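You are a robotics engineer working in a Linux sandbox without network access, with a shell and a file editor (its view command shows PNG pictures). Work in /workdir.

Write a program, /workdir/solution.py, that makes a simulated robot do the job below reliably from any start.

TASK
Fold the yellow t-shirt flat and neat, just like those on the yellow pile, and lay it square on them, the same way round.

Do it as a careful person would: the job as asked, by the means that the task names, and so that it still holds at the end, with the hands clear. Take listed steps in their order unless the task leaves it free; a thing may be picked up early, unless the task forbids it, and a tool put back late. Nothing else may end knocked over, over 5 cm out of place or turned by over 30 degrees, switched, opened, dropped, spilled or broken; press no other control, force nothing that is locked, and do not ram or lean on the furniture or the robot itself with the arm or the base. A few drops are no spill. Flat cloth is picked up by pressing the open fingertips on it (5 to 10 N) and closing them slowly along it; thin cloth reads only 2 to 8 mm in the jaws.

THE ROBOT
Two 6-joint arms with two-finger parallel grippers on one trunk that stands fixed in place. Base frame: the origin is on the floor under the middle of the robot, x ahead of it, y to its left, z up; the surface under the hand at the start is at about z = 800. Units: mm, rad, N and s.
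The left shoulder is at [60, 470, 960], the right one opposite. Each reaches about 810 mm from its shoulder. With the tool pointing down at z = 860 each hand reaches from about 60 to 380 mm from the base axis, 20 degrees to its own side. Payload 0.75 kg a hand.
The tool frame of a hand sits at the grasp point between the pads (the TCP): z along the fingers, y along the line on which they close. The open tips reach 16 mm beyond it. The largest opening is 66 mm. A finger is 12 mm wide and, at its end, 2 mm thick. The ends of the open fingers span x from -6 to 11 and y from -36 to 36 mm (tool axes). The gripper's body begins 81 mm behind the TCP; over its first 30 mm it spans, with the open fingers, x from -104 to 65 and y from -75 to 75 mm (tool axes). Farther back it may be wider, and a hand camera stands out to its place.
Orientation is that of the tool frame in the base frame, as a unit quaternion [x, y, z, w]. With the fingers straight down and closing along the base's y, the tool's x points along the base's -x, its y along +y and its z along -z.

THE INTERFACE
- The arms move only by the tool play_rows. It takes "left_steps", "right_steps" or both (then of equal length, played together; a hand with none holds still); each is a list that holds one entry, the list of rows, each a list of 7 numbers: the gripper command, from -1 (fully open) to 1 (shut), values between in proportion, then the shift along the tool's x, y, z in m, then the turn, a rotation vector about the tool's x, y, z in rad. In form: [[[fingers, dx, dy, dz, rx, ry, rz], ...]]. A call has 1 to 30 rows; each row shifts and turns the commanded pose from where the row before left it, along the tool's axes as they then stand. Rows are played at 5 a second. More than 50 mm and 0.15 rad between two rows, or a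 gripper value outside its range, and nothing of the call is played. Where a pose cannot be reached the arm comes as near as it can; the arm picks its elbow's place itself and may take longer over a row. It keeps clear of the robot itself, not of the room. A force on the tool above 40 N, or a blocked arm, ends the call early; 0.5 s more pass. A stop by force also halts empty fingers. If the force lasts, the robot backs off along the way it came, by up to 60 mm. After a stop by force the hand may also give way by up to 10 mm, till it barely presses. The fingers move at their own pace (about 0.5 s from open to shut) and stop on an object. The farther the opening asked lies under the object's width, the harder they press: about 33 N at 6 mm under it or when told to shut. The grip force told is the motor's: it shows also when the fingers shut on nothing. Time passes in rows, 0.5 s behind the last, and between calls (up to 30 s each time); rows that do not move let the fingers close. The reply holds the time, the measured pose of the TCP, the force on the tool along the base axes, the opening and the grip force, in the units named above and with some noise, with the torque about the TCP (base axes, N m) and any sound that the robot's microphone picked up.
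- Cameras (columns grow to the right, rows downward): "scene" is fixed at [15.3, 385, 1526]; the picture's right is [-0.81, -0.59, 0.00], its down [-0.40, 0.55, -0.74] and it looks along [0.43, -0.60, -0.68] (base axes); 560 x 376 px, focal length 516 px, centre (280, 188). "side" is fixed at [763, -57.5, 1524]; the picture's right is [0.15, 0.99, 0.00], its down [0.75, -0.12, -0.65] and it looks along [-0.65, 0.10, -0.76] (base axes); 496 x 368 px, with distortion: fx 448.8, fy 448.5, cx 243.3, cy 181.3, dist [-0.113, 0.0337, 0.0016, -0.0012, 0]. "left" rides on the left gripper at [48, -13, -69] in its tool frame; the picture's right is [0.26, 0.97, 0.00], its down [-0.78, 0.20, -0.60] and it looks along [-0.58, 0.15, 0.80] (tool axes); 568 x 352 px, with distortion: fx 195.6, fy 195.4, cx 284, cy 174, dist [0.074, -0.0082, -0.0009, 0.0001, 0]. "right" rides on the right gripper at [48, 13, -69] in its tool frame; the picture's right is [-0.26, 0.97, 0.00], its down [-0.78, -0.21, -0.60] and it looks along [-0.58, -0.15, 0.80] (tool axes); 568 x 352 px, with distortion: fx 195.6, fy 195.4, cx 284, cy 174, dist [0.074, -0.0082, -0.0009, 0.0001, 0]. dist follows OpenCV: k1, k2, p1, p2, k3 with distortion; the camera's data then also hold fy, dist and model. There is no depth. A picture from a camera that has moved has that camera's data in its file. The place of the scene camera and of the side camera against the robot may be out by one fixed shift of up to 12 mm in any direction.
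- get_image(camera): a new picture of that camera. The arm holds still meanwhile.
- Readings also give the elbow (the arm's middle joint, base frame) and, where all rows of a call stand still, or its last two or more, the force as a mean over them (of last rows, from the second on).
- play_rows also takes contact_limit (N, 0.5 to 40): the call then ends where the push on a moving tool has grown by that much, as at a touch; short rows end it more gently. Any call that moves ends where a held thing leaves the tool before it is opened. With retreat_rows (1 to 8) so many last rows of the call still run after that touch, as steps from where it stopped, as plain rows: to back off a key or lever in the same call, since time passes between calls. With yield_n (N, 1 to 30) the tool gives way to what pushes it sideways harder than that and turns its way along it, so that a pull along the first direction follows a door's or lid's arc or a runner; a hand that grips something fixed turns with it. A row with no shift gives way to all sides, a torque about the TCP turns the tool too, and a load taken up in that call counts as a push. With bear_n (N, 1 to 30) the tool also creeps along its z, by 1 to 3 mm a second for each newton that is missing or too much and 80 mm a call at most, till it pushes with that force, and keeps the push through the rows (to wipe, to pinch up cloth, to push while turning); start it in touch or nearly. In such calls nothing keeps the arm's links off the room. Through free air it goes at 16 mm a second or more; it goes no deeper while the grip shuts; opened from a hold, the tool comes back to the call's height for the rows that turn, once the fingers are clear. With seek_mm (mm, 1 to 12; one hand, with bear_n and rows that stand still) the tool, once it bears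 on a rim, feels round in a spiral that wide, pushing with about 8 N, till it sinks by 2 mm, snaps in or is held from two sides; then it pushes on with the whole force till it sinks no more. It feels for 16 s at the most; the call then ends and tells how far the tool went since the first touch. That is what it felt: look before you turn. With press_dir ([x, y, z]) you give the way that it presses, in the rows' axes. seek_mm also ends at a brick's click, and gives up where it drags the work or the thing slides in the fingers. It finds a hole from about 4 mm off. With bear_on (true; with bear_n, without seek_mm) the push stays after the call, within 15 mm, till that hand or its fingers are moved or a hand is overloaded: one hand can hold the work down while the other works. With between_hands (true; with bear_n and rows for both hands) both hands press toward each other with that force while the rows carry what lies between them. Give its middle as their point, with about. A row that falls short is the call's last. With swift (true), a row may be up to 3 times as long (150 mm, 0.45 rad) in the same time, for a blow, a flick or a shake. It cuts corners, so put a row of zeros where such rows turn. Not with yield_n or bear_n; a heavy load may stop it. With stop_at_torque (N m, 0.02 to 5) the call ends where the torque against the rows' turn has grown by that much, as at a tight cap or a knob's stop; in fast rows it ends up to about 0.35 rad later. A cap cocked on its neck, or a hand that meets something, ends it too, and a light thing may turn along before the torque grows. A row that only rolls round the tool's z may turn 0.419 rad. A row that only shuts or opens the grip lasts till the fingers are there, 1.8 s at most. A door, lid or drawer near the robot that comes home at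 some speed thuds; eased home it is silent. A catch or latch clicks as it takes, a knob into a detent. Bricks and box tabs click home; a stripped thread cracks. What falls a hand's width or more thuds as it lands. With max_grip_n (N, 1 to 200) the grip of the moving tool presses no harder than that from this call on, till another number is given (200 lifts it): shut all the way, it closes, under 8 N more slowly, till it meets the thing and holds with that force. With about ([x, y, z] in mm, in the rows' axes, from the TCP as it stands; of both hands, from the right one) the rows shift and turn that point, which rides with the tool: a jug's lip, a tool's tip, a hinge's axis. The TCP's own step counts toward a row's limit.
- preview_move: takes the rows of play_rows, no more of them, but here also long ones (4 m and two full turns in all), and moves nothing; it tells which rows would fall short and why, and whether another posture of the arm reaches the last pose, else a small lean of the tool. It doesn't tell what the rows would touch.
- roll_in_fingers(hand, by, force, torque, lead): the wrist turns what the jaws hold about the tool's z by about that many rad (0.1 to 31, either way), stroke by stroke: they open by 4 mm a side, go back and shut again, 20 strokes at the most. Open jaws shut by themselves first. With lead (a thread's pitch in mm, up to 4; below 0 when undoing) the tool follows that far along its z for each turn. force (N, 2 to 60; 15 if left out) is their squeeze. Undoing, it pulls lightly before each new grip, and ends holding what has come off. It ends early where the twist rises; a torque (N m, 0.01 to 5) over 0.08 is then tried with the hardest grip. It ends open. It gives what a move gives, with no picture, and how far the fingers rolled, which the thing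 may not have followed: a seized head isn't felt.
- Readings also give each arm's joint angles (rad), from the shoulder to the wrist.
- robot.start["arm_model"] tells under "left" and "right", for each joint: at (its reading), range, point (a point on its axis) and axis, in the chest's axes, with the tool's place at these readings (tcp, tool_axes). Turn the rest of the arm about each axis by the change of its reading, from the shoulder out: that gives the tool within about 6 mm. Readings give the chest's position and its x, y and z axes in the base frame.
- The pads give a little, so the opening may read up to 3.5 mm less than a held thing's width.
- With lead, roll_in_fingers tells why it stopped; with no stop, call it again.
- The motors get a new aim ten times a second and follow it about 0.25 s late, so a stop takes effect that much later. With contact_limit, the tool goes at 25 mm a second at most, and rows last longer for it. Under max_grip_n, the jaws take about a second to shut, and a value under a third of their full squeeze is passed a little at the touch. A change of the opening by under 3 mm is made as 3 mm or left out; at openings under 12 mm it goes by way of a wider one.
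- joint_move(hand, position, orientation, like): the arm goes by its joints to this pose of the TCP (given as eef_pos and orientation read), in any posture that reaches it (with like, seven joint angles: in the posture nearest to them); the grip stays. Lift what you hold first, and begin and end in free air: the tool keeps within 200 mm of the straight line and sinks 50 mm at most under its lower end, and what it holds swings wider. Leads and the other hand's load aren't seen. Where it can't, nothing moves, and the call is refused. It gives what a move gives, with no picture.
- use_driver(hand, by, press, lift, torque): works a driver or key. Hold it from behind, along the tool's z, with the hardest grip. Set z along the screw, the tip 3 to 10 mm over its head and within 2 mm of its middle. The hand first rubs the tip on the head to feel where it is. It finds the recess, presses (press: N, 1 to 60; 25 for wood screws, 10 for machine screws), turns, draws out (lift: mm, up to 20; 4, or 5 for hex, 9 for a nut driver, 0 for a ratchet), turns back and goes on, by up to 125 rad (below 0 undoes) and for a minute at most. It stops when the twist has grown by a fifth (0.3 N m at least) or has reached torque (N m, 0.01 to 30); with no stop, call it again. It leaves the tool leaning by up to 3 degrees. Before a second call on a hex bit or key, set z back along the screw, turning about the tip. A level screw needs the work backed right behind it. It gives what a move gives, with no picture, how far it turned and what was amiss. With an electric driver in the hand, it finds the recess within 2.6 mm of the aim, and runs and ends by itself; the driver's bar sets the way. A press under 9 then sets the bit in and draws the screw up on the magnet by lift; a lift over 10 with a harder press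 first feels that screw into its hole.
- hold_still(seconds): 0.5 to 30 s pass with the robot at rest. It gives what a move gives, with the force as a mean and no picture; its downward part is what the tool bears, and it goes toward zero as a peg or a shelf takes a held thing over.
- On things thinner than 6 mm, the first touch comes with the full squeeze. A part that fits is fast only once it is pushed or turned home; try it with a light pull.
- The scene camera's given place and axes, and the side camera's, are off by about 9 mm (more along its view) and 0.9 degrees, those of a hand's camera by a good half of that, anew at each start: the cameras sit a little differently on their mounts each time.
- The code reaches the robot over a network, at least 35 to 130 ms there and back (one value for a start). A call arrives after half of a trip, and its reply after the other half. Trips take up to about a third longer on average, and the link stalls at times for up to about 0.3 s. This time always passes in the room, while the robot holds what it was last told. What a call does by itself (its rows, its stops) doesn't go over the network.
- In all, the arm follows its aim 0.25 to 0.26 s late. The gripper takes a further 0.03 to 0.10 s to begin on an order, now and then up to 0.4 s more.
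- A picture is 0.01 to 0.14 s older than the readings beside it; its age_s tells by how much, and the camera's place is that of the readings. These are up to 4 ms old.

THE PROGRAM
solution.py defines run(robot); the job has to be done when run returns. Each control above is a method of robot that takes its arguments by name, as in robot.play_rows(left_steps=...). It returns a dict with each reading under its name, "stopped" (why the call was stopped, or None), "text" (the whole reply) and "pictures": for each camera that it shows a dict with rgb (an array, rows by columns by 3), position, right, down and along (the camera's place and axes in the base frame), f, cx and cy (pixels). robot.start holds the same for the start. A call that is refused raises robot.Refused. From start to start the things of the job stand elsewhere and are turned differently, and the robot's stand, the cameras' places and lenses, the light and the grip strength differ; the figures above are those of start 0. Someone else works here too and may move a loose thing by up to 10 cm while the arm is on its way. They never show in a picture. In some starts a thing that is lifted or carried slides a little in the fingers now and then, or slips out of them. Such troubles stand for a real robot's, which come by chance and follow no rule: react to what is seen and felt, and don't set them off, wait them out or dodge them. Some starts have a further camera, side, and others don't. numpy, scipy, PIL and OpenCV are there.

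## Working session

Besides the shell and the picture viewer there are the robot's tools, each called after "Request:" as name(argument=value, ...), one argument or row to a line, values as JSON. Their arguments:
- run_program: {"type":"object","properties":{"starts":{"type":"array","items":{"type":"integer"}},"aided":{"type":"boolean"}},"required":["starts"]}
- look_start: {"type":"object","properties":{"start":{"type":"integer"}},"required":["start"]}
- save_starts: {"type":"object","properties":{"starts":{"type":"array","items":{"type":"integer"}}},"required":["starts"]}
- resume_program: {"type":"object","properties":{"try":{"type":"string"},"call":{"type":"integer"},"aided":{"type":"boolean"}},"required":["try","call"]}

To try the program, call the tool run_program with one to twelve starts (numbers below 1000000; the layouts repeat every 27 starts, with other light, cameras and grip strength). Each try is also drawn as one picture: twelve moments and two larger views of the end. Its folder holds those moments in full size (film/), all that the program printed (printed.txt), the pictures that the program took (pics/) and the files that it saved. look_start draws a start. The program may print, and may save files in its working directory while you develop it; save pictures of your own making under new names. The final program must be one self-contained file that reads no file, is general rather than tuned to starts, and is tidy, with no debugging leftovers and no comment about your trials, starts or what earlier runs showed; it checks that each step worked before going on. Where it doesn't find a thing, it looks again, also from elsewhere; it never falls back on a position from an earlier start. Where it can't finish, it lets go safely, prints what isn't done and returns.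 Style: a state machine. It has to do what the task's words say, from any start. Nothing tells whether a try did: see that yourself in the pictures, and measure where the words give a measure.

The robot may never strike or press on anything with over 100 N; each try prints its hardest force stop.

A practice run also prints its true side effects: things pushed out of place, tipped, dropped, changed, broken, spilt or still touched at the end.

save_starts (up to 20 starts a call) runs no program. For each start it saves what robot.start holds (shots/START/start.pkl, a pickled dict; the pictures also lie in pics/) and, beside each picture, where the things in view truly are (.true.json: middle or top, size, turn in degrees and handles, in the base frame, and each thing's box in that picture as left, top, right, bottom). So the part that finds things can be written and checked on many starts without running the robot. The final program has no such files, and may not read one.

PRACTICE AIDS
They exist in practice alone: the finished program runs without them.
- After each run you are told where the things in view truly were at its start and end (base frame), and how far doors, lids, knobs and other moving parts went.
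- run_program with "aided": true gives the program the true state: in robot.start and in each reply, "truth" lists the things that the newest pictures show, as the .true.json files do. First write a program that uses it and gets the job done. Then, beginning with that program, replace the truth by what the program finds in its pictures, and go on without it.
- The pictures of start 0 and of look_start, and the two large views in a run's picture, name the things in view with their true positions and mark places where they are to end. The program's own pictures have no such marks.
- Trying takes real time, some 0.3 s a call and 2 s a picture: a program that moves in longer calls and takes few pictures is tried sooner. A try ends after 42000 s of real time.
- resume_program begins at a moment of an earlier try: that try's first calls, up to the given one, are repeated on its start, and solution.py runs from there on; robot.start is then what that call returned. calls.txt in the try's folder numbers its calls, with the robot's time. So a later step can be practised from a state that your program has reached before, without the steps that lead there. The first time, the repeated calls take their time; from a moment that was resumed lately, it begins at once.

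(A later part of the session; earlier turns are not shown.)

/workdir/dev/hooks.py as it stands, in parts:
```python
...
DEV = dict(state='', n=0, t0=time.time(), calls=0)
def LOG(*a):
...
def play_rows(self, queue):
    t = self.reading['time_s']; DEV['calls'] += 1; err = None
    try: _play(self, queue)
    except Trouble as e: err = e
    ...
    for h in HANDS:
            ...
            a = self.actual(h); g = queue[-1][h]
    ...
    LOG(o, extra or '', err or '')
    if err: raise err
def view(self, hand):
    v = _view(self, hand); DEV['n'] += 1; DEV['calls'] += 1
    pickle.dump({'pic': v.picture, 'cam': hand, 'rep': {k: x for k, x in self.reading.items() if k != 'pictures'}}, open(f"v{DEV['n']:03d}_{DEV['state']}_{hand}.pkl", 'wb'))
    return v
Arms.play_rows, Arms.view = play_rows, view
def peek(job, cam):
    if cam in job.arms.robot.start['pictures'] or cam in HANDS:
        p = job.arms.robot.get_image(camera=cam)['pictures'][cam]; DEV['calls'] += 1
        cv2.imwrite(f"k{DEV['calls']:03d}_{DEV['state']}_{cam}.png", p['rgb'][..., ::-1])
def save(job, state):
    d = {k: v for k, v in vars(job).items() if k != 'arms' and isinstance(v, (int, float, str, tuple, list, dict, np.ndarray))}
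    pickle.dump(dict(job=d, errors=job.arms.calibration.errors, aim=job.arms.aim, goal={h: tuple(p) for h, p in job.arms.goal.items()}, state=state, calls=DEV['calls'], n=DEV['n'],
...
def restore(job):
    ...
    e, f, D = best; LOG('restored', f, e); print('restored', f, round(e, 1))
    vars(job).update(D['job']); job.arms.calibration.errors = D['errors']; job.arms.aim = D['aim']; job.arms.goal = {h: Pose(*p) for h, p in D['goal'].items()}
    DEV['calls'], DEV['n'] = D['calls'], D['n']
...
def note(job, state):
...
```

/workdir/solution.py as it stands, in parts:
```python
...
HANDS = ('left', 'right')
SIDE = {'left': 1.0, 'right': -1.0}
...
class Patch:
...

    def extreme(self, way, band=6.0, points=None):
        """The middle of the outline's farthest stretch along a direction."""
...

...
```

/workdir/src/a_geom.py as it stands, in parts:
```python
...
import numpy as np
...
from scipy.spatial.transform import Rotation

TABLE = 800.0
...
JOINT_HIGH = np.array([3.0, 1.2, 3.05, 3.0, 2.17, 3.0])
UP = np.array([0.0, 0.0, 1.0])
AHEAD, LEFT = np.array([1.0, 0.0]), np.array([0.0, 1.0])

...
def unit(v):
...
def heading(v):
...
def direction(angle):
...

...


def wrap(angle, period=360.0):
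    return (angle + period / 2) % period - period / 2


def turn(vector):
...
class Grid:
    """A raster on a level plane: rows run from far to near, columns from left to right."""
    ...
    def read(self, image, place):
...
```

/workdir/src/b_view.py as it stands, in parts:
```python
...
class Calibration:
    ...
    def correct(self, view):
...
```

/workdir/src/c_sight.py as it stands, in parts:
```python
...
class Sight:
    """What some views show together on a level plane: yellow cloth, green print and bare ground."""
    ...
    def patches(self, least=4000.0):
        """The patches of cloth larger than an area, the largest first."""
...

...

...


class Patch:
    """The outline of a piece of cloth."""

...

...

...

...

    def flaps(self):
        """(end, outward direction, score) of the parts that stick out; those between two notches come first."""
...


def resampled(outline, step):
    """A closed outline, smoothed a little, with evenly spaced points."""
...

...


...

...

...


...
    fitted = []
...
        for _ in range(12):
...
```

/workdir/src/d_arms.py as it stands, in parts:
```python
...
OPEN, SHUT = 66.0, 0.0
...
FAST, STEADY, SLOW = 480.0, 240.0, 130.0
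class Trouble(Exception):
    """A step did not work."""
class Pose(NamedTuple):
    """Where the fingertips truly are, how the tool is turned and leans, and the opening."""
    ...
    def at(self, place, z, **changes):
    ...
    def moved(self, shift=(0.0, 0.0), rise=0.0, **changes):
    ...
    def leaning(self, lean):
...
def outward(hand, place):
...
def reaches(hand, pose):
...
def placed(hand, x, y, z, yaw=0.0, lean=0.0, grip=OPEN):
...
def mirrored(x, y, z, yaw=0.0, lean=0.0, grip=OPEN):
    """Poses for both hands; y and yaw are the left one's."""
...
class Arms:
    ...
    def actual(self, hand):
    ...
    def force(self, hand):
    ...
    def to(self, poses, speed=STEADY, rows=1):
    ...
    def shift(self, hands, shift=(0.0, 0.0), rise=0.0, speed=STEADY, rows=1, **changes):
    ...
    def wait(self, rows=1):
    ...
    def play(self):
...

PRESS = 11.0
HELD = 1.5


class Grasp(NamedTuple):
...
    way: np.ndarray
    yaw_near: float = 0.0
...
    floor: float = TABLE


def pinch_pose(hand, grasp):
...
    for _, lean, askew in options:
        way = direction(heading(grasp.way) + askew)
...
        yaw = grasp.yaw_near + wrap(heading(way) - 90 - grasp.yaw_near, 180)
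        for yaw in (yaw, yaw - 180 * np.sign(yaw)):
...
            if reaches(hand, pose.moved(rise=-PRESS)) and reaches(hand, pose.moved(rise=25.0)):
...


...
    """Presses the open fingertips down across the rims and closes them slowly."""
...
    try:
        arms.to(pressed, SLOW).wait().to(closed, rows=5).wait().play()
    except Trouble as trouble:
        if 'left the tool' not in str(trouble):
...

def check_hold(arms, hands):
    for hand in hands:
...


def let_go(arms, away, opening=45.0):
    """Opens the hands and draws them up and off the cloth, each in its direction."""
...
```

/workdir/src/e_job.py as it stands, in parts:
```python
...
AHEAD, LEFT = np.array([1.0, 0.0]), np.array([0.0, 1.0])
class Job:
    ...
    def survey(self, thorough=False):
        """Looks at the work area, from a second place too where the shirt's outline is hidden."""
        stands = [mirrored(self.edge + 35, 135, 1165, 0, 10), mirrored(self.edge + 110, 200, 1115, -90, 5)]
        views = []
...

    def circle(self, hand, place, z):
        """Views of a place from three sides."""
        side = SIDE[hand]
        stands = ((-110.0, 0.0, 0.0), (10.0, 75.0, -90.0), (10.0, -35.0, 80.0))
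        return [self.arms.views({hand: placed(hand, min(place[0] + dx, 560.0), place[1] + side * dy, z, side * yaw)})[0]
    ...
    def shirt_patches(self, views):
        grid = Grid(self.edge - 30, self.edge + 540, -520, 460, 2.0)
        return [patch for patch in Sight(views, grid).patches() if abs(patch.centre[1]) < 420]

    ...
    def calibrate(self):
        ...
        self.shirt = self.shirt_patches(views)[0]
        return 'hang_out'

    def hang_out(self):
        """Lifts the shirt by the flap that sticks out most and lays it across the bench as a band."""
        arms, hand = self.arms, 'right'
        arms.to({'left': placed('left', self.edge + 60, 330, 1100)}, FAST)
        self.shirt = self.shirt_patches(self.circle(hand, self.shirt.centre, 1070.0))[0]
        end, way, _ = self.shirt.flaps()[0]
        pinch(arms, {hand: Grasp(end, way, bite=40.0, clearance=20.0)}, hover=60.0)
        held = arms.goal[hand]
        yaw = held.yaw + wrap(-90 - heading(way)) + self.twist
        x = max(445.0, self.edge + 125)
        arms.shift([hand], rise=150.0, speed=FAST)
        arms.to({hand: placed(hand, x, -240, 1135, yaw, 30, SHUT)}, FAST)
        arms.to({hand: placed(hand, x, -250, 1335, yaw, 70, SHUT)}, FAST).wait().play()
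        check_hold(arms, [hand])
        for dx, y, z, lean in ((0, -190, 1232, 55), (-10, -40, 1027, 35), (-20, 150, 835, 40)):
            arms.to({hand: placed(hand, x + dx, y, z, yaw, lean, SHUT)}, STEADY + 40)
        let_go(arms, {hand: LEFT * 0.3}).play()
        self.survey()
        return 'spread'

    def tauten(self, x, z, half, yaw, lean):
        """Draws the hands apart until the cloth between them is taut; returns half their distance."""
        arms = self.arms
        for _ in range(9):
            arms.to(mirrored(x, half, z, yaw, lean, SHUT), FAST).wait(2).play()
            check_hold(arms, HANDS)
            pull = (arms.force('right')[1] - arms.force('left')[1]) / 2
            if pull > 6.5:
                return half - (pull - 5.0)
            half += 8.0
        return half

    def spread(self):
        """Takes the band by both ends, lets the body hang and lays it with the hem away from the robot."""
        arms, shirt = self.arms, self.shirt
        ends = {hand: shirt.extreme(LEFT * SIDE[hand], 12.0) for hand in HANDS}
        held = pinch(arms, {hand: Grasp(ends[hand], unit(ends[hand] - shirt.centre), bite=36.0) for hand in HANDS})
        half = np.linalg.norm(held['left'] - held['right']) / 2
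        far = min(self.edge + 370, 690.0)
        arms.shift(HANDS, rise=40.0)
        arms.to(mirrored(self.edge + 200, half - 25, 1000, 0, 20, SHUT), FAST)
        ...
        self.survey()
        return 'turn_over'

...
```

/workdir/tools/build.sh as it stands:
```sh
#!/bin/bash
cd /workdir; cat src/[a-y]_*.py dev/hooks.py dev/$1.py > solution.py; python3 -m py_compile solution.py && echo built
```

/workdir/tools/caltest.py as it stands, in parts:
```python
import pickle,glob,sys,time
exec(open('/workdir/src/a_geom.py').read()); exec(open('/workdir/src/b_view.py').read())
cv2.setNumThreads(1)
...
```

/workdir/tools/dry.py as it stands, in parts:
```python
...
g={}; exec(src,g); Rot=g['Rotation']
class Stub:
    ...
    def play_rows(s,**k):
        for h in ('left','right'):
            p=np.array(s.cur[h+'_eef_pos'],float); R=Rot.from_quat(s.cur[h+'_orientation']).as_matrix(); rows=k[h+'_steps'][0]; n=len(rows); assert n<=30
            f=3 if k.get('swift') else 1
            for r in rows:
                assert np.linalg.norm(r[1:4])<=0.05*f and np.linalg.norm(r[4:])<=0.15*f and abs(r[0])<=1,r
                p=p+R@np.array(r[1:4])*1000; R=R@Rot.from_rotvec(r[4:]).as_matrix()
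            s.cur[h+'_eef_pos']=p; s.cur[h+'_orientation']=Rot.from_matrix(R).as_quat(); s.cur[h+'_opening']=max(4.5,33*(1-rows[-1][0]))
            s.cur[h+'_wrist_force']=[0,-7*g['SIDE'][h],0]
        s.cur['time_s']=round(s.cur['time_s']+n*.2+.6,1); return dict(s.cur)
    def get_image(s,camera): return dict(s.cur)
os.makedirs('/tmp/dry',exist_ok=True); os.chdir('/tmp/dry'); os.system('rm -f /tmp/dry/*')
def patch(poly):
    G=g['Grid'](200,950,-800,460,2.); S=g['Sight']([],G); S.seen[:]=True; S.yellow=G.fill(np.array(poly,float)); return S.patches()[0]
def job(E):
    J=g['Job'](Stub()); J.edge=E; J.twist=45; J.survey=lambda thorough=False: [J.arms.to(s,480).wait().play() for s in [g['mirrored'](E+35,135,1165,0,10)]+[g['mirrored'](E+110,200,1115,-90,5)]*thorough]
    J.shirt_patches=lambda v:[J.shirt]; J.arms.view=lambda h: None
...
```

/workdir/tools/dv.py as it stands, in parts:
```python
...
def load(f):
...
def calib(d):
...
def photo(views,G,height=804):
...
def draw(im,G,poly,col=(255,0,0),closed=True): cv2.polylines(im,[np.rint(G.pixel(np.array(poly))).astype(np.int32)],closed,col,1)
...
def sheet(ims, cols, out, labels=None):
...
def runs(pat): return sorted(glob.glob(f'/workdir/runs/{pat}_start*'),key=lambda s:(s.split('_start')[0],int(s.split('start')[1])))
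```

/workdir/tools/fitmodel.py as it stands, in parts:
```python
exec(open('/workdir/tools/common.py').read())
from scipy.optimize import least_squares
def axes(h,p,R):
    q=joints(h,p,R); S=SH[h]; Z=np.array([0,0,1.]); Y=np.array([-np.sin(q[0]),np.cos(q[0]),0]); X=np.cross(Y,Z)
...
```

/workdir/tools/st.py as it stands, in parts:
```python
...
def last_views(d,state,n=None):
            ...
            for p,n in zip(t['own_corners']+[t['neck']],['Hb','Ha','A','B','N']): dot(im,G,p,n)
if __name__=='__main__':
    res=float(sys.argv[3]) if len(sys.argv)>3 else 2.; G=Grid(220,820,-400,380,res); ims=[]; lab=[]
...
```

View /workdir/view/a.png

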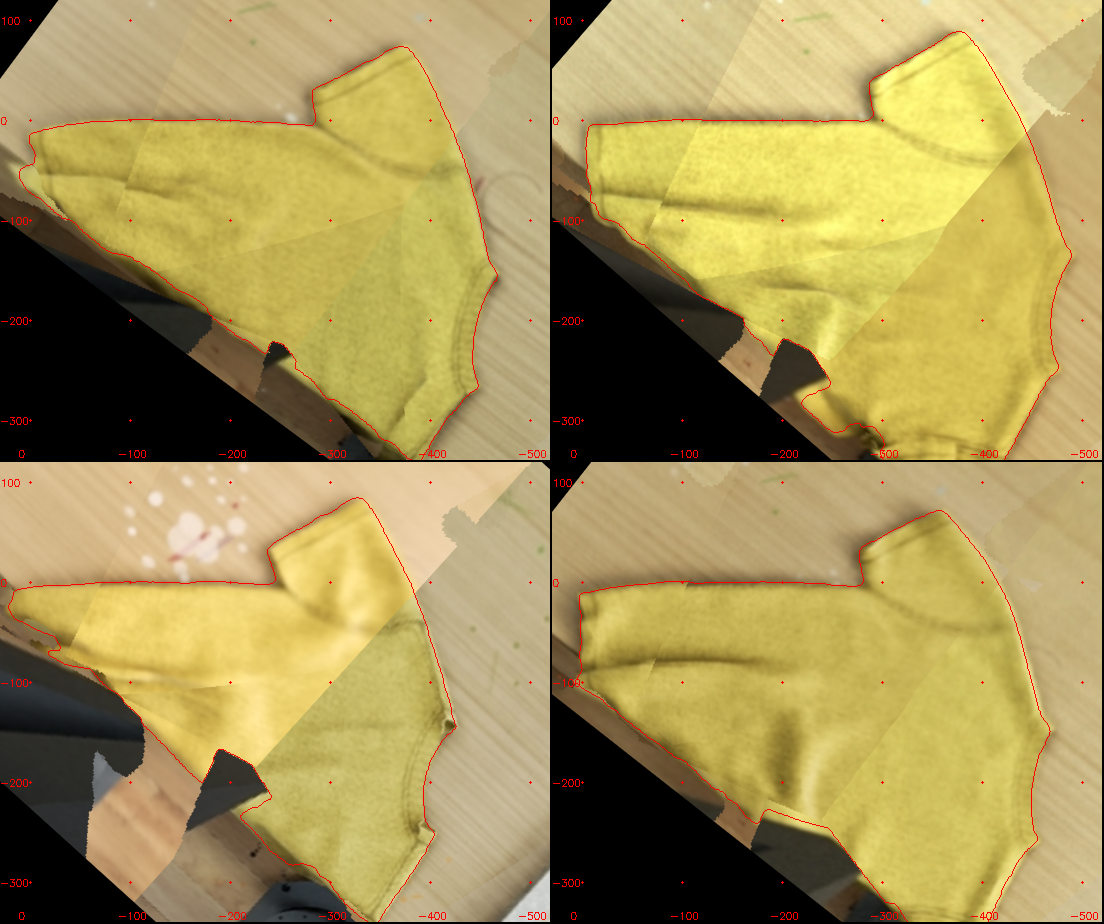

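```bash
cd /workdir && python3 - <<'EOF'
import re
s=open('src/a_geom.py').read()
s=s.replace("from scipy.optimize import least_squares\n","from scipy.spatial import cKDTree\n")
s=s.replace('''def wrap(angle''','''def left_of(v):
    return np.array([-v[1], v[0]])


def wrap(angle''')
s=s.replace("UP = np.array([0.0, 0.0, 1.0])","UP = np.array([0.0, 0.0, 1.0])\nAHEAD, LEFT = np.array([1.0, 0.0]), np.array([0.0, 1.0])")
open('src/a_geom.py','w').write(s)

s=open('src/c_sight.py').read()
old=s[s.index("    def extreme("):s.index("    def flaps(")]
new='''    def tip(self, way, near=None, within=np.inf):
        """The point of the outline that lies farthest along a direction."""
        ring = resampled(self.outline, 2.0)
        if near is not None:
            gap = np.linalg.norm(ring - near, axis=1)
            ring = ring[gap <= max(within, gap.min())]
        reach = ring @ way
        close = (reach > reach.max() - 3) & (np.linalg.norm(ring - ring[np.argmax(reach)], axis=1) < 20)
        return ring[close].mean(0)

    def around(self, place, radius):
        return self.points[np.linalg.norm(self.points - place, axis=1) < radius]

    def box(self, way):
        """The smallest rectangle round the patch, its first axis being the one nearest to a direction."""
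        angle = cv2.minAreaRect(self.outline.astype(np.float32))[2]
        along = direction(heading(way) + wrap(angle - heading(way), 90))
        axes = np.array([along, left_of(along)])
        low, high = (self.outline @ axes.T).min(0), (self.outline @ axes.T).max(0)
        return Box((low + high) / 2 @ axes, along, *(high - low))

'''
s=s.replace(old,new)
s=s.replace('''class Patch:''','''class Box(NamedTuple):
    centre: np.ndarray
    along: np.ndarray
    length: float
    width: float

    def point(self, along=0.0, across=0.0):
        return self.centre + self.along * along + left_of(self.along) * across


class Patch:''')
s+='''

# One side of a flat t-shirt: along the seam from the hem, and outward from the seam.
ARMPIT, CUFF_LOW, CUFF_TOP, SHOULDER_END = np.array([(288.0, 0.0), (287.0, 36.0), (374.0, 86.0), (432.0, 0.0)])
SIDE_LINE = np.vstack([np.linspace((60.0, 0.0), ARMPIT, 14), np.linspace(ARMPIT, CUFF_LOW, 5),
                       np.linspace(CUFF_LOW, CUFF_TOP, 9), np.linspace(CUFF_TOP, SHOULDER_END, 9)])


class Side(NamedTuple):
    """A side seam with its sleeve, as found in an outline."""
    origin: np.ndarray
    along: np.ndarray
    out: np.ndarray
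    misfit: float

    def place(self, local):
        return self.origin + np.asarray(local) @ np.array([self.along, self.out])

    def local(self, place):
        return (place - self.origin) @ np.array([self.along, self.out]).T


def find_sides(patch):
    """The sides of the shirt that lie free and flat, the clearest first."""
    ring = resampled(patch.outline, 3.0)
    tree = cKDTree(ring)
    turning = np.sign(cv2.contourArea(ring.astype(np.float32), True))
    guesses = []
    for i in range(0, len(ring), 2):
        for way in (1, -1):
            along = unit(ring[i] - ring[(i - 60 * way) % len(ring)])
            side = Side(ring[i] - along * ARMPIT[0], along, -left_of(along) * way * turning, 0.0)
            guesses.append(side._replace(misfit=np.minimum(tree.query(side.place(SIDE_LINE))[0], 30).mean()))
    fitted = []
    for side in sorted(guesses, key=lambda side: side.misfit)[:12]:
        for _ in range(12):
            points = side.place(SIDE_LINE)
            gap, nearest = tree.query(points)
            weight = 1 / (1 + (gap / 8) ** 2)
            mine, theirs = (np.average(p, 0, weight) for p in (points, ring[nearest]))
            m = ((points - mine) * weight[:, None]).T @ (ring[nearest] - theirs)
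            spin = turn(UP * heading([m[0, 0] + m[1, 1], m[0, 1] - m[1, 0]]))[:2, :2]
            side = Side(theirs + spin @ (side.origin - mine), spin @ side.along, spin @ side.out, np.sqrt((gap ** 2).mean()))
        fitted.append(side)
    sides = []
    for side in sorted(fitted, key=lambda side: side.misfit):
        if all(np.linalg.norm(side.place(CUFF_TOP) - other.place(CUFF_TOP)) > 60 for other in sides):
            sides.append(side)
    return sides
'''
open('src/c_sight.py','w').write(s)

s=open('src/d_arms.py').read()
old=s[s.index("class Grasp("):s.index("def check_hold(")]
new='''PRESS = 11.0
HELD = 1.5


class Grasp(NamedTuple):
    """Where one fingertip presses on the cloth, and in which direction and how far off the other comes down."""
    spot: np.ndarray
    way: np.ndarray
    yaw_near: float = 0.0
    span: float = 50.0
    askew: tuple = (-40, 40)
    floor: float = TABLE


def pinch_pose(hand, grasp):
    """The pose with level fingertips that is most upright and square to the rim, and its direction out."""
    options = sorted((lean + 1.2 * abs(askew), lean, askew) for lean in range(0, 44, 3)
                     for askew in range(grasp.askew[0], grasp.askew[1] + 1, 10))
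    for _, lean, askew in options:
        way = direction(heading(grasp.way) + askew)
        middle = grasp.spot + way * grasp.span / 2
        across = left_of(way) * (1.0 if left_of(way) @ outward(hand, middle) > 0 else -1.0)
        yaw = grasp.yaw_near + wrap(heading(way) - 90 - grasp.yaw_near, 180)
        for yaw in (yaw, yaw - 180 * np.sign(yaw)):
            pose = Pose(*middle, grasp.floor + 6 * np.sin(np.radians(lean)), yaw, *(across * lean), grasp.span)
            if reaches(hand, pose.moved(rise=-PRESS)) and reaches(hand, pose.moved(rise=25.0)):
                return pose, way
    raise Trouble(f'the {hand} hand cannot reach the cloth')


def pinch(arms, grasps, hover=45.0):
    """Presses the open fingertips down across the rims and closes them slowly."""
    plans = {hand: pinch_pose(hand, grasp) for hand, grasp in grasps.items()}
    arms.to({hand: pose.moved(rise=hover + 40) for hand, (pose, _) in plans.items()}, FAST)
    arms.to({hand: pose.moved(rise=hover) for hand, (pose, _) in plans.items()}).play()
    pressed = {hand: pose.moved(-outward(hand, pose.place) * 0.4 * PRESS, -PRESS) for hand, (pose, _) in plans.items()}
    closed = {hand: pressed[hand].moved(-way * pose.grip / 5, grip=SHUT) for hand, (pose, way) in plans.items()}
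    try:
        arms.to(pressed, SLOW).wait().to(closed, rows=5).wait().play()
    except Trouble as trouble:
        if 'left the tool' not in str(trouble):
            raise
        arms.to(closed, rows=2).wait(2).play()
    arms.goal = {**arms.goal, **closed}
    check_hold(arms, grasps)


'''
s=s.replace(old,new)
open('src/d_arms.py','w').write(s)
EOF
cat > /tmp/t2.py <<'EOF'
exec(open('/workdir/tools/st.py').read().split("if __name__")[0])
G=Grid(220,820,-400,380,2.0); ims=[]
for st in ('spread','hang_out','turn_over'):
  for d in runs('008'):
    F=last_views(d,st)
    if not F: continue
    C=calib(d); V=[C.correct(load(f)) for f in F]
    P=Sight(V,G,803).patches()
    if not P: continue
    t=time.time(); S=find_sides(P[0]); print(d[-8:],st,[round(s.misfit,1) for s in S],round(time.time()-t,2))
    im=photo(V,G); draw(im,G,S[0].place(SIDE_LINE),closed=False); ims.append(im)
sheet(ims[:10],5,'/workdir/view/a.png')
EOF
export OMP_NUM_THREADS=1; python3 /tmp/t2.py
```

```text
8_start0 spread [np.float64(2.4)] 0.06
8_start1 spread [np.float64(12.9)] 0.13
8_start2 spread [np.float64(2.4), np.float64(19.6)] 0.1
8_start3 spread [np.float64(2.1), np.float64(16.3)] 0.09
8_start7 spread [np.float64(3.3), np.float64(19.8)] 0.09
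8_start0 hang_out [np.float64(18.2), np.float64(64.1)] 0.07
8_start1 hang_out [np.float64(17.8), np.float64(32.5)] 0.08
8_start2 hang_out [np.float64(16.9), np.float64(64.2)] 0.08
8_start3 hang_out [np.float64(15.1), np.float64(26.9), np.float64(67.1)] 0.07
8_start4 hang_out [np.float64(19.1), np.float64(63.1)] 0.08
8_start7 hang_out [np.float64(12.6), np.float64(14.0)] 0.07
_start12 hang_out [np.float64(18.6), np.float64(42.7)] 0.08
_start19 hang_out [np.float64(22.3), np.float64(32.9)] 0.08
8_start1 turn_over [np.float64(12.5), np.float64(16.7)] 0.21
```

View /workdir/view/a.png

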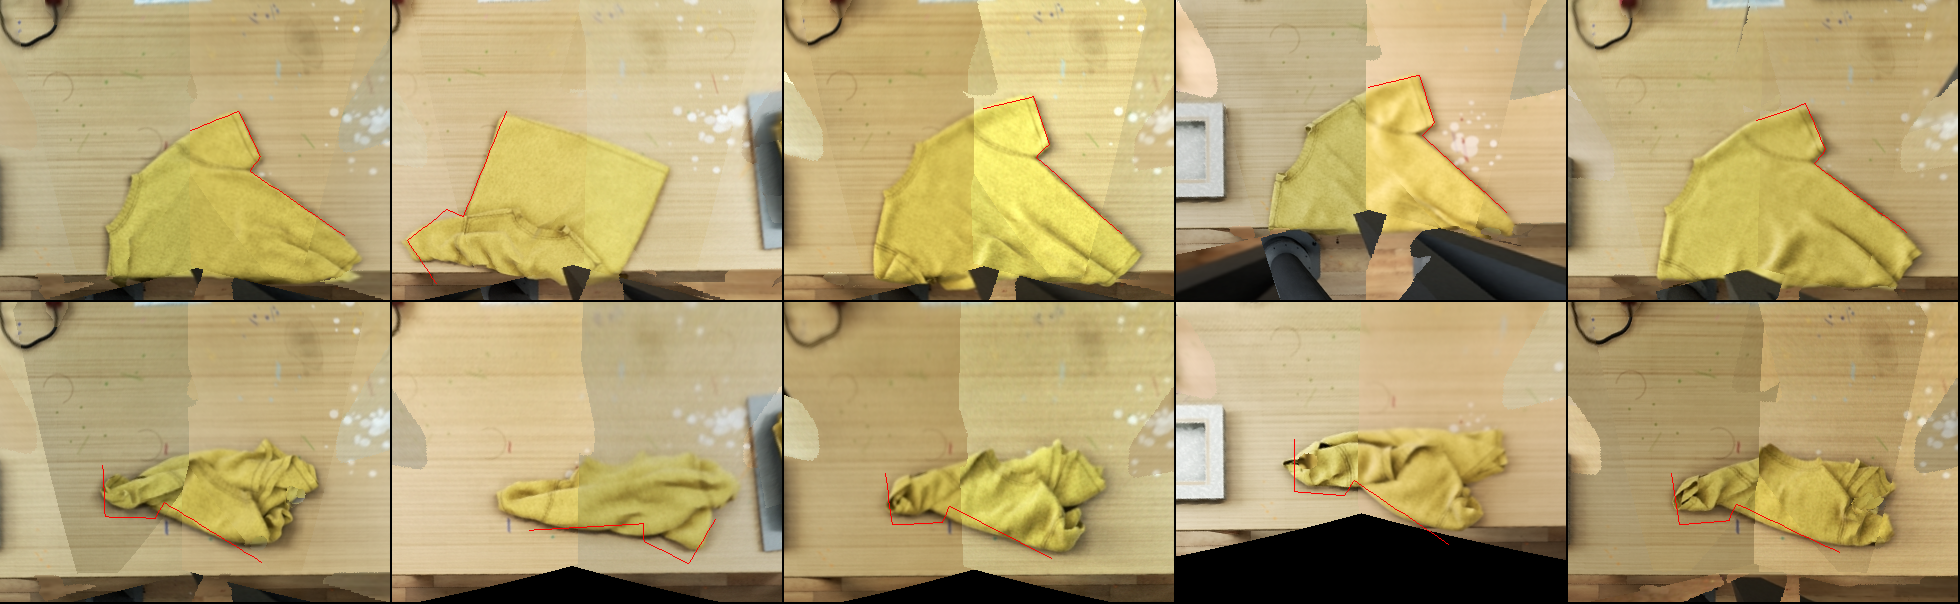

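```bash
cd /workdir && python3 - <<'EOF'
s=open('src/e_job.py').read()
head=s[:s.index("    def hang_out(self):")]
head=head.replace("AHEAD, LEFT = np.array([1.0, 0.0]), np.array([0.0, 1.0])\n",'''BODY_WIDTH, SLEEVE = 328.0, 88.0
FOLDED_WIDTH, FOLDED_LENGTH = 215.0, 244.0

# Laying a shirt held by one side: (ahead of its free cuff, above the bench) for the hem's hand, then for the cuff's.
SIDE_LAY = np.array([(70, 460, 70, 535), (-70, 405, -70, 485), (-50, 300, -45, 385), (120, 200, 160, 280),
                     (315, 150, 352, 232), (355, 75, 385, 160), (368, 36, 365, 122), (352, 28, 305, 90),
                     (336, 16, 250, 20)], float)
''')
head=head.replace("mirrored(self.edge + 35, 135, 1165, 0, 10), mirrored","mirrored(self.edge - 10, 135, 1165, 0, 3), mirrored")
head=head.replace('''    def circle(self, hand, place, z):
        """Views of a place from three sides."""
        side = SIDE[hand]
        stands = ((-110.0, 0.0, 0.0), (10.0, 75.0, -90.0), (10.0, -35.0, 80.0))''','''    def circle(self, hand, place, z, count=3):
        """Views of a place from up to three sides."""
        side = SIDE[hand]
        stands = ((-110.0, 0.0, 0.0), (10.0, 75.0, -90.0), (10.0, -35.0, 80.0))[:count]''')
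head=head.replace("if abs(patch.centre[1]) < 420]","if patch.centre[1] > -400]")
body='''    def hang_out(self):
        """Lifts the shirt by the flap that sticks out most and trails its lowest tip out on the bench."""
        arms, hand = self.arms, 'right'
        arms.to({'left': placed('left', self.edge + 60, 330, 1100)}, FAST)
        self.shirt = self.shirt_patches(self.circle(hand, self.shirt.centre, 1070.0))[0]
        end, way, _ = self.shirt.flaps()[0]
        pinch(arms, {hand: Grasp(end - way * 40, way, span=60.0)}, hover=60.0)
        yaw = arms.goal[hand].yaw + wrap(-90 - heading(way)) + self.twist
        x = self.edge + 150
        arms.shift([hand], rise=150.0, speed=FAST)
        arms.to({hand: placed(hand, x, -60, 1180, yaw, 30, SHUT)}, FAST)
        arms.to({hand: placed(hand, x, 30, 1375, yaw, 80, SHUT)}, FAST).wait(2).play()
        check_hold(arms, [hand])
        for y, z, lean in ((-60, 1320, 65), (-200, 1200, 40), (-330, 1075, 15)):
            arms.to({hand: placed(hand, x, y, z, yaw, lean, SHUT)}, STEADY + 80)
        return 'take_tail'

    def take_tail(self):
        """Pinches the trailing tip with the left hand."""
        arms = self.arms
        tail = self.shirt_patches(self.circle('left', (self.edge + 150, 40), 1060.0, 2))[0]
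        tip = tail.tip(LEFT)
        way = unit(tip - tail.around(tip, 70).mean(0))
        pinch(arms, {'left': Grasp(tip - way * 32, way)})
        check_hold(arms, HANDS)
        return 'spread'

    def spread(self):
        """Draws the shirt taut between the hands and lays it away from the robot."""
        arms = self.arms

        def hold(ahead, height, half, skew=0.0):
            return {hand: placed(hand, self.edge + ahead - SIDE[hand] * skew, SIDE[hand] * half - 30, TABLE + height, 0, 10, SHUT)
                    for hand in HANDS}

        arms.shift(['left'], rise=60.0)
        arms.to(hold(130, 310, 205), FAST)
        for half in np.arange(240.0, 290.0, 12.0):
            arms.to(hold(90, 390, half), FAST).wait(2).play()
            check_hold(arms, HANDS)
            pull = (arms.force('right')[1] - arms.force('left')[1]) / 2
            if pull > 6.5:
                half -= pull - 4.0
                break
        for ahead, height, skew in ((-25, 365, 0), (100, 255, 10), (250, 160, 25), (355, 28, 35)):
            arms.to(hold(ahead, height, half, skew), STEADY + 60)
        let_go(arms, {hand: LEFT * SIDE[hand] for hand in HANDS}).play()
        return 'assess'

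    def assess(self):
        sides = [side for side in find_sides(self.survey()) if side.misfit < 8]
        if not sides:
            raise Trouble('no side lies free')
        self.side = min(sides, key=lambda side: side.place(CUFF_TOP)[0])
        return 'lay_flat' if self.lays < 2 else 'fold_near'

    def pinch_side(self):
        """Takes a side by its hem corner and its cuff; returns these spots in the side's own axes."""
        shirt, side = self.shirt, self.side
        corner = shirt.tip(unit(side.out - side.along), side.origin, 70)
        cuff_way = unit(side.out + 0.22 * side.along)
        cuff = shirt.tip(cuff_way, side.place(CUFF_TOP), 45)
        spots = {'left': corner + side.along * 20 - side.out * 26, 'right': cuff - cuff_way * 30}
        skew = wrap(heading(side.along) + 90)
        toward_hem = int(np.sign(left_of(side.out) @ -side.along))
        pinch(self.arms, {'left': Grasp(spots['left'], side.out, skew - 90, askew=tuple(sorted((-20 * toward_hem, 90 * toward_hem)))),
                          'right': Grasp(spots['right'], side.out, skew + 90)})
        return {hand: side.local(spot) for hand, spot in spots.items()}, skew

    def lay_flat(self):
        """Hangs the shirt by one side, draws it over the bench's edge and folds that side in."""
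        arms = self.arms
        spots, skew = self.pinch_side()
        yaws = {hand: arms.goal[hand].yaw - skew for hand in HANDS}
        apart = spots['right'][0] - spots['left'][0] - 4
        ys = {'left': apart / 2 + 10, 'right': -apart / 2 + 10}
        free = self.edge + 30

        def hold(row, lean):
            return {hand: Pose(free + row[2 * i], ys[hand], TABLE + row[2 * i + 1], yaws[hand], lean, 0.0, SHUT)
                    for i, hand in enumerate(HANDS)}

        arms.shift(HANDS, rise=70.0)
        arms.to(hold((130, 240, 70, 290), 10), FAST)
        arms.to(hold(SIDE_LAY[0], 25), FAST).wait(2).play()
        check_hold(arms, HANDS)
        for row in SIDE_LAY[1:5]:
            arms.to(hold(row, 20), STEADY + 60)
        for row in SIDE_LAY[5:]:
            arms.to(hold(row, 30), STEADY, 2)
        arms.wait().play()
        check_hold(arms, HANDS)
        release_flap(arms, HANDS, -AHEAD).play()
        self.lays += 1
        return 'assess'

    def far_edge(self):
        """A point on the far fold, and the fold's direction toward the collar."""
        local = self.side.local(self.shirt.outline)
        along = np.arange(40.0, 420.0, 10.0)
        depth = np.array([local[np.abs(local[:, 0] - u) < 5, 1].min(initial=0.0) for u in along])
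        slope, level = np.polyfit(along, depth, 1)
        return self.side.place((0.0, level)), unit(self.side.along + slope * self.side.out)

    def fold_near(self):
        """Draws the shirt nearer and square to the bench, and folds the near side in."""
        arms, side = self.arms, self.side
        corner, along = self.far_edge()
        spots, _ = self.pinch_side()
        skew = wrap(heading(along) + 90)
        far = max(self.edge + 235, 555.0)
        spots = {hand: side.place(spot) for hand, spot in spots.items()}
        below = {hand: (corner - spot) @ left_of(along) for hand, spot in spots.items()}
        hem = (spots['left'] - corner) @ along - 20
        drawn = {hand: Pose(far - below[hand], self.hem_y - (spots[hand] - corner) @ along + hem, TABLE + 25 + 20 * (hand == 'right'),
                            arms.goal[hand].yaw - skew, grip=SHUT) for hand in HANDS}
        arms.shift(HANDS, rise=32.0)
        arms.to(drawn, STEADY - 60).wait().play()
        check_hold(arms, HANDS)
        flap = {hand: below[hand] - FOLDED_WIDTH - 4 for hand in HANDS}
        line = {hand: arms.actual(hand).x + flap[hand] for hand in HANDS}
        for share, height, lean in ((-0.5, 0.7, 0), (0.1, 0.85, -10), (0.65, 0.55, -25), (1.0, 0.0, -30)):
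            arms.to({hand: drawn[hand]._replace(x=line[hand] + share * flap[hand], z=TABLE + 18 + height * flap[hand], lean_x=lean)
                     for hand in HANDS}, STEADY, 2)
        arms.wait().play()
        check_hold(arms, HANDS)
        release_flap(arms, HANDS, AHEAD).play()
        return 'check_strip'

    def check_strip(self):
        self.box = self.survey(thorough=True).box(-LEFT)
        return 'fold_half'

    def fold_half(self):
        """Folds the hem onto the collar."""
        arms, strip, hand = self.arms, self.box, self.half_hand
        other = HANDS[1 - HANDS.index(hand)]
        arms.to({other: placed(other, self.edge + 20, SIDE[other] * 440, 1100)}, FAST)
        spot = strip.point(28 - strip.length / 2)
        pinch(arms, {hand: Grasp(spot, -strip.along, span=48.0, askew=(-90, 90))})
        held = arms.goal[hand]
        travel = strip.length - 2 * 28 - 22
        for share, height, lean in ((0.03, 50, 0), (0.2, 125, 10), (0.5, self.peak, 25), (0.8, 110, 35), (1.0, 32, 40)):
            pose = held.at(spot + strip.along * share * travel, TABLE + height)
            arms.to({hand: pose.leaning(-strip.along * lean * (hand == 'right'))}, STEADY)
        arms.wait().play()
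        check_hold(arms, [hand])
        release_flap(arms, [hand], strip.along).play()
        return 'check_pack'

    def check_pack(self):
        self.arms.to({'left': placed('left', self.edge + 20, 440, 1100)}, FAST)
        views = self.circle('right', self.box.point(self.box.length / 4), 1120.0)
        self.shirt = self.shirt_patches(views)[0]
        self.box = self.shirt.box(self.box.along)
        return 'find_pile'

    def find_pile(self):
        self.circle('right', (500, -560), 1150.0)
        return 'carry'

    def carry(self):
        """Lifts the folded shirt by its fold, turns it over and lays it on the pile."""
        arms, pack, pile, hand = self.arms, self.box, self.pile, 'right'
        bite = 36.0
        spot = pack.point(bite - pack.length / 2)
        pinch(arms, {hand: Grasp(spot, -pack.along, span=62.0)}, hover=60.0)
        held = arms.goal[hand]
        hang = pack.length - bite
        for share, height in ((0.0, 40), (0.2, 130), (0.55, hang + 10), (0.7, hang + 95)):
            arms.to({hand: held.at(spot + pack.along * share * hang, TABLE + height)}, STEADY)
        arms.wait().play()
        check_hold(arms, [hand])
        yaw = held.yaw + wrap(heading(pile.along) - heading(-pack.along))

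        def over(back, height, lean):
            return {hand: Pose(*pile.point(pile.length / 2 - back), self.pile_top + height, yaw, *(pile.along * lean), SHUT)}

        arms.to(over(-25, hang + 45, 20), STEADY).wait(3).play()
        check_hold(arms, [hand])
        for back, height, lean in ((-15, 0.95, 25), (0.15 * hang, 0.8, 30), (0.5 * hang, 0.58, 40), (0.8 * hang, 0.33, 48), (hang, 0.07, 50)):
            arms.to(over(back, height * hang, lean), SLOW + 50)
        arms.wait().play()
        release_flap(arms, [hand], -pile.along, 36.0).play()
        return 'inspect'

    def inspect(self):
        self.circle('right', self.pile.centre, 1150.0)
        return 'done'
'''
open('src/e_job.py','w').write(head+body)
s=open('src/d_arms.py').read()
s+='''

def release_flap(arms, hands, way, opening=26.0):
    """Opens a little and draws back along the flap, so that its end falls flat."""
    arms.shift(hands, way * opening / 3, grip=opening).wait()
    arms.shift(hands, way * 45, 12.0, SLOW)
    arms.shift(hands, way * 10, 70.0, FAST)
    return arms
'''
open('src/d_arms.py','w').write(s)

s=open('dev/hooks.py').read()
s=s.replace("    if err: raise err\n","""    if err: raise err
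    if DEV.get('peek') and any(queue[-1][h].grip < 1 and queue[0][h] != queue[-1][h] for h in HANDS) and max(queue[-1][h].z for h in HANDS if queue[-1][h].grip < 1) > 800:
        peek(self, 'side' if 'side' in self.robot.start['pictures'] or DEV.get('side') else 'scene')
        for c in DEV.get('also', {}).get(DEV['state'], []): peek(self, c)
""")
s=s.replace("""def peek(job, cam):
    if cam in job.arms.robot.start['pictures'] or cam in HANDS:
        p = job.arms.robot.get_image(camera=cam)['pictures'][cam]; DEV['calls'] += 1
        cv2.imwrite(f"k{DEV['calls']:03d}_{DEV['state']}_{cam}.png", p['rgb'][..., ::-1])""","""def peek(arms, cam):
    r = arms.robot.get_image(camera=cam); p = r['pictures'][cam]; DEV['calls'] += 1
    arms.reading.update({k: v for k, v in r.items() if k != 'truth'})
    cv2.imwrite(f"k{DEV['calls']:03d}_{DEV['state']}_{cam}.png", p['rgb'][..., ::-1])""")
s=s.replace("""    d = {k: v for k, v in vars(job).items() if k != 'arms' and isinstance(v, (int, float, str, tuple, list, dict, np.ndarray))}""",
"""    d = {k: ('NT', type(v).__name__, tuple(v)) if hasattr(v, '_fields') else v for k, v in vars(job).items() if k != 'arms' and isinstance(v, (int, float, str, tuple, list, dict, np.ndarray))}
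    if job.shirt is not None: d['shirt'] = ('PATCH', job.shirt.outline)
    d['has_side'] = 'side' in job.arms.robot.start['pictures'] or DEV.get('side', False)""")
s=s.replace("""    vars(job).update(D['job']);""","""    for k, v in D['job'].items():
        if isinstance(v, tuple) and isinstance(v[0], str) and v[0] == 'NT': v = globals()[v[1]](*v[2])
        elif isinstance(v, tuple) and isinstance(v[0], str) and v[0] == 'PATCH':
            S = Sight([], Grid(150, 950, -850, 460, 2.0)); S.seen[:] = True; v = Patch(S, v[1])
        setattr(job, k, v)
    DEV['side'] = D['job'].get('has_side')
   """)
open('dev/hooks.py','w').write(s)
EOF
cat > dev/r2.py <<'EOF'
def run(robot):
    job = Job(robot); start = int(os.getcwd().split('start')[-1].split('_')[0])
    job.lays = 0
    job.twist = [0, 45, -45, -90][start % 4]
    job.half_hand = ['right', 'left'][start // 2 % 2]; job.hem_y = 140.0 if job.half_hand == 'right' else 235.0; job.peak = 150.0
    state = restore(job) or 'calibrate'
    DEV['peek'] = True; DEV['also'] = {'carry': ['scene', 'right'], 'fold_half': ['scene', job.half_hand], 'fold_near': ['left'], 'lay_flat': ['left']}
    print('twist', job.twist, job.half_hand)
    while state != 'done':
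        note(job, state)
        if state == 'carry':
            T = [t for t in job.arms.reading['truth'] + robot.start['truth'] if 'folded' in t['name'] or 'pile' in t['name']]
            LOG(T)
            t = max(T, key=lambda t: t.get('middle', t.get('top'))[2]); c = t.get('middle', t.get('top'))
            job.pile = Box(np.array(c[:2], float), direction(wrap(t['turn'], 90)), 244.0, 215.0); job.pile_top = 850.0
        try: new = getattr(job, state)()
        except Trouble as e:
            print(state, 'TROUBLE', e); LOG('TROUBLE', e); job.arms.queue.clear(); return
        if state == 'assess':
            S = job.shirt; g = S.sight.green[S.mask]
            print('assess misfit %.1f area %d green' % (job.side.misfit, S.area / 1000), np.round([(g > k).mean() * 100 for k in (.05, .1, .15)]))
        if state in ('check_strip', 'check_pack'): print(state, job.box)
        state = new
    note(job, state)
EOF
tools/build.sh r2; cat shots/0/pics/000_scene.true.json 2>/dev/null | python3 -c "
import json,sys
for t in json.load(sys.stdin): print(t)" | cut -c1-420; ls shots/0 shots/0/pics
```

```text
built
time_s
things
shots/0:
pics
start.pkl

shots/0/pics:
000_left.json
000_left.png
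000_left.true.json
000_right.json
000_right.png
000_right.true.json
000_scene.json
000_scene.png
000_scene.true.json
000_side.json
000_side.png
000_side.true.json
```

```bash
cd /workdir && python3 -c "
import json,sys,pickle
for t in json.load(open('shots/0/pics/000_scene.true.json'))['things']: print(t)
P=pickle.load(open('runs/008_start0/v012_calibrate_right.pkl','rb')); print([t['name'] for t in P['rep']['truth']])
" | cut -c1-520; cat tools/truths.py
```

```text
{'name': 'yellow t-shirt', 'centre': [436.0, -144.0, 832.0], 'corners': [[337.0, -118.0, 820.0], [447.0, -269.0, 805.0], [558.0, -163.0, 810.0], [390.0, -56.0, 844.0]], 'top_z': 892.0, 'own_corners': [[414.0, -87.0, 801.0], [462.0, -137.0, 801.0], [427.0, -250.0, 804.0], [400.0, -172.0, 801.0]], 'lies_open': 0.18, 'neck': [403.0, -159.0, 859.0], 'box': [218, 180, 314, 265]}
{'name': 'unstapled canvas', 'centre': [420.0, 500.0, 810.0], 'size': [240.0, 180.0, 20.0], 'yaw': 90.0, 'tilt': 180, 'foot_top_z': [800.0, 820.0]}
['yellow t-shirt', 'folded yellow t-shirt', 'folded yellow t-shirt', 'staple gun lever', 'unstapled canvas', 'shirt board', 'staple gun']
import json, glob, numpy as np
for i in range(30):
    names={}
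    for f in glob.glob(f'shots/{i}/pics/*.true.json'):
        for t in json.load(open(f))['things']: names[(t['name'],tuple(t['centre']))]=t
    for k,t in names.items():
        if k[0]=='yellow t-shirt':
            c=np.array(t['centre']); oc=np.array(t['own_corners'])-c
            print(i,'shirt',c,'ang',round(np.degrees(np.arctan2(oc[2,1],oc[2,0]))), np.linalg.norm(oc[:,:2],axis=1).round())
        elif 'canvas' not in k[0]: print(i,t)
```

```bash
cd /workdir && python3 -c "
import json,sys,pickle
P=pickle.load(open('runs/008_start0/v012_calibrate_right.pkl','rb'))
for t in P['rep']['truth'][1:3]+P['rep']['truth'][5:6]: print(t)
" | cut -c1-620
```

```text
{'name': 'folded yellow t-shirt', 'centre': [475.0, -578.0, 840.0], 'size': [215.0, 244.0, 21.0], 'yaw': -75.0, 'tilt': 0, 'foot_top_z': [830.0, 850.0]}
{'name': 'folded yellow t-shirt', 'centre': [477.0, -580.0, 819.0], 'size': [215.0, 244.0, 21.0], 'yaw': -78.0, 'tilt': 0, 'foot_top_z': [807.0, 831.0]}
{'name': 'shirt board', 'centre': [476.0, -585.0, 804.0], 'size': [270.0, 310.0, 9.0], 'yaw': -76.0, 'tilt': 0, 'foot_top_z': [800.0, 809.0]}
```

```bash
cd /workdir && python3 - <<'EOF'
s=open('dev/r2.py').read()
old=s[s.index("            T = [t for"):s.index("        try: new")]
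s=s.replace(old,"""            t = max(DEV['piles'], key=lambda t: t['centre'][2]); LOG(t)
            job.pile = Box(np.array(t['centre'][:2], float), direction(wrap(t['yaw'], 90)), 244.0, 215.0); job.pile_top = 850.0
""")
open('dev/r2.py','w').write(s)
s=open('dev/hooks.py').read()
s=s.replace("    return v\nArms","    DEV.setdefault('piles', []).extend(t for t in self.reading.get('truth', []) if 'folded' in t['name'])\n    return v\nArms")
open('dev/hooks.py','w').write(s)
s=open('tools/dry.py').read()
s=s.replace("J.survey=lambda thorough=False: [J.arms.to(s,480).wait().play() for s in [g['mirrored'](E+35,135,1165,0,10)]+[g['mirrored'](E+110,200,1115,-90,5)]*thorough]","J.lays=0; J.peak=150.; J.survey=lambda thorough=False: ([J.arms.to(s,480).wait().play() for s in [g['mirrored'](E-10,135,1165,0,3)]+[g['mirrored'](E+110,200,1115,-90,5)]*thorough],J.shirt)[1]")
s=s.replace("""        for h in ('left','right'):
            p=np""","""        for h in ('left','right'):
            q0=None
            p=np""")
s=s.replace("R=R@Rot.from_rotvec(r[4:]).as_matrix()\n","""R=R@Rot.from_rotvec(r[4:]).as_matrix()
                q=g['joint_angles'](h,p,R); m=g['joint_margin'](h,p,R)
                if m<0.02: print('   !! margin',h,p.round(),round(m,2),g['DEV']['state'])
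                elif q0 is not None and np.abs(q-q0).max()>0.7: print('   !! jump',h,p.round(),(q-q0).round(1),g['DEV']['state'])
                q0=q
                low=min((p+R@np.array([a,b,-81]))[2] for a in (-104,65) for b in (-75,75))
                if low<812: print('   !! low body',h,p.round(),round(low),g['DEV']['state'])
""")
open('tools/dry.py','w').write(s)
EOF
cat > /tmp/d2.py <<'EOF'
half=np.array([(0,0),(288,0),(287,36),(374,86),(432,0),(480,-112),(470,-164)],float)
def shirt(o,ang,cut=None):
    full=np.vstack([half,(half*[1,-1]-[0,328])[::-1]])
    if cut: full[:,1]=np.maximum(full[:,1],-cut)
    a=g['direction'](ang); return patch(np.array(o)+full@np.array([a,-g['left_of'](a)]))
def step(J,name):
    g['DEV']['state']=name; t=J.arms.reading['time_s']; g['LOG']('==',name); getattr(J,name)(); return f"{name} {J.arms.reading['time_s']-t:.0f}"
for E,tw,hh in ((270,0,'right'),(270,45,'left'),(320,-45,'right'),(370,-90,'right'),(370,0,'left')):
    J=job(E); J.twist=tw; J.half_hand=hh; J.hem_y=140. if hh=='right' else 235.; o=[]; print(E,tw,hh)
    c=np.array([E+230,-100]); J.shirt=patch(c+np.array([(100,70),(100,-50),(40,-50),(40,-110),(-40,-110),(-40,-50),(-100,-50),(-100,70)])); o.append(step(J,'hang_out'))
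    x=E+150; J.shirt=patch([(x-20,10),(x+90,-100),(x,-285),(x-70,-100)]); o.append(step(J,'take_tail')); o.append(step(J,'spread'))
    J.shirt=shirt((E+330,250),-122,200); o.append(step(J,'assess')); o.append(step(J,'lay_flat'))
    J.shirt=shirt((E+118,205),-90,274); o.append(step(J,'assess')); o.append(step(J,'lay_flat'))
    o.append(step(J,'assess')); o.append(step(J,'fold_near'))
    f=max(E+235,555); y=J.hem_y; J.shirt=patch([(f,y),(f,y-484),(f-215,y-484),(f-215,y)]); o.append(step(J,'check_strip')); o.append(step(J,'fold_half'))
    J.shirt=patch([(f,y-235),(f,y-484),(f-215,y-484),(f-215,y-235)]); o.append(step(J,'check_pack')); o.append(step(J,'find_pile'))
    J.pile=g['Box'](np.array([530.,-650]),g['direction'](15 if tw else -15),244.,215.); J.pile_top=850.; o.append(step(J,'carry')); o.append(step(J,'inspect')); print(o,J.arms.reading['time_s'])
EOF
tools/build.sh r2; python3 tools/dry.py /tmp/d2.py
```

```text
built
270 0 right
   !! jump right [ 473. -635.  931.] [-0.  -0.   0.1  0.8 -0.1 -0.8] carry
   !! jump right [ 452. -629.  903.] [-0.   0.   0.1 -2.2 -0.3  2.2] carry
   !! jump right [ 367. -606.  957.] [-0.  -0.3 -0.1  1.8  0.6 -1.8] carry
['hang_out 14', 'take_tail 10', 'spread 7', 'assess 2', 'lay_flat 14', 'assess 2', 'lay_flat 14', 'assess 2', 'fold_near 10', 'check_strip 4', 'fold_half 11', 'check_pack 7', 'find_pile 7', 'carry 16', 'inspect 7'] 126.8
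270 45 leftTraceback (most recent call last):
  File "/workdir/tools/dry.py", line 34, in <module>
    exec(open(sys.argv[1] if os.path.isabs(sys.argv[1]) else '/workdir/'+sys.argv[1]).read())
    ~~~~^^^^^^^^^^^^^^^^^^^^^^^^^^^^^^^^^^^^^^^^^^^^^^^^^^^^^^^^^^^^^^^^^^^^^^^^^^^^^^^^^^^^^
  File "<string>", line 15, in <module>
  File "<string>", line 7, in step
  File "<string>", line 900, in fold_half
  File "<string>", line 552, in to
  File "<string>", line 508, in within_reach
Trouble: the left hand cannot reach [ 447. -200.  832.]
```

```bash
cd /workdir && python3 - <<'EOF'
s=open('src/e_job.py').read()
s=s.replace("return {hand: Pose(*pile.point(pile.length / 2 - back), self.pile_top + height, yaw, *(pile.along * lean), SHUT)}","return {hand: placed(hand, *pile.point(pile.length / 2 - back), self.pile_top + height, yaw, lean, SHUT)}")
s=s.replace("far = max(self.edge + 235, 555.0)","far = max(self.edge + 235, 540.0)")
open('src/e_job.py','w').write(s)
s=open('dev/r2.py').read()
s=s.replace("else 235.0","else 255.0")
s=s.replace("        if state == 'assess':","        if state == 'calibrate' and job.edge > 295: job.half_hand, job.hem_y = 'right', 140.0\n        if state == 'assess':")
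open('dev/r2.py','w').write(s)
EOF
sed -i "s/else 235\./else 255./; s/max(E+235,555)/max(E+235,540)/; s/,(370,0,'left'))/,(320,0,'right'))/" /tmp/d2.py; tools/build.sh r2; python3 tools/dry.py /tmp/d2.py
```

```text
built
270 0 right
['hang_out 14', 'take_tail 10', 'spread 7', 'assess 2', 'lay_flat 14', 'assess 2', 'lay_flat 14', 'assess 2', 'fold_near 10', 'check_strip 4', 'fold_half 11', 'check_pack 7', 'find_pile 7', 'carry 16', 'inspect 7'] 127.0
270 45 leftTraceback (most recent call last):
  File "/workdir/tools/dry.py", line 34, in <module>
    exec(open(sys.argv[1] if os.path.isabs(sys.argv[1]) else '/workdir/'+sys.argv[1]).read())
    ~~~~^^^^^^^^^^^^^^^^^^^^^^^^^^^^^^^^^^^^^^^^^^^^^^^^^^^^^^^^^^^^^^^^^^^^^^^^^^^^^^^^^^^^^
  File "<string>", line 15, in <module>
  File "<string>", line 7, in step
  File "<string>", line 903, in fold_half
  File "<string>", line 679, in release_flap
  File "<string>", line 566, in shift
  File "<string>", line 552, in to
  File "<string>", line 508, in within_reach
Trouble: the left hand cannot reach [ 432. -234.  844.]
```

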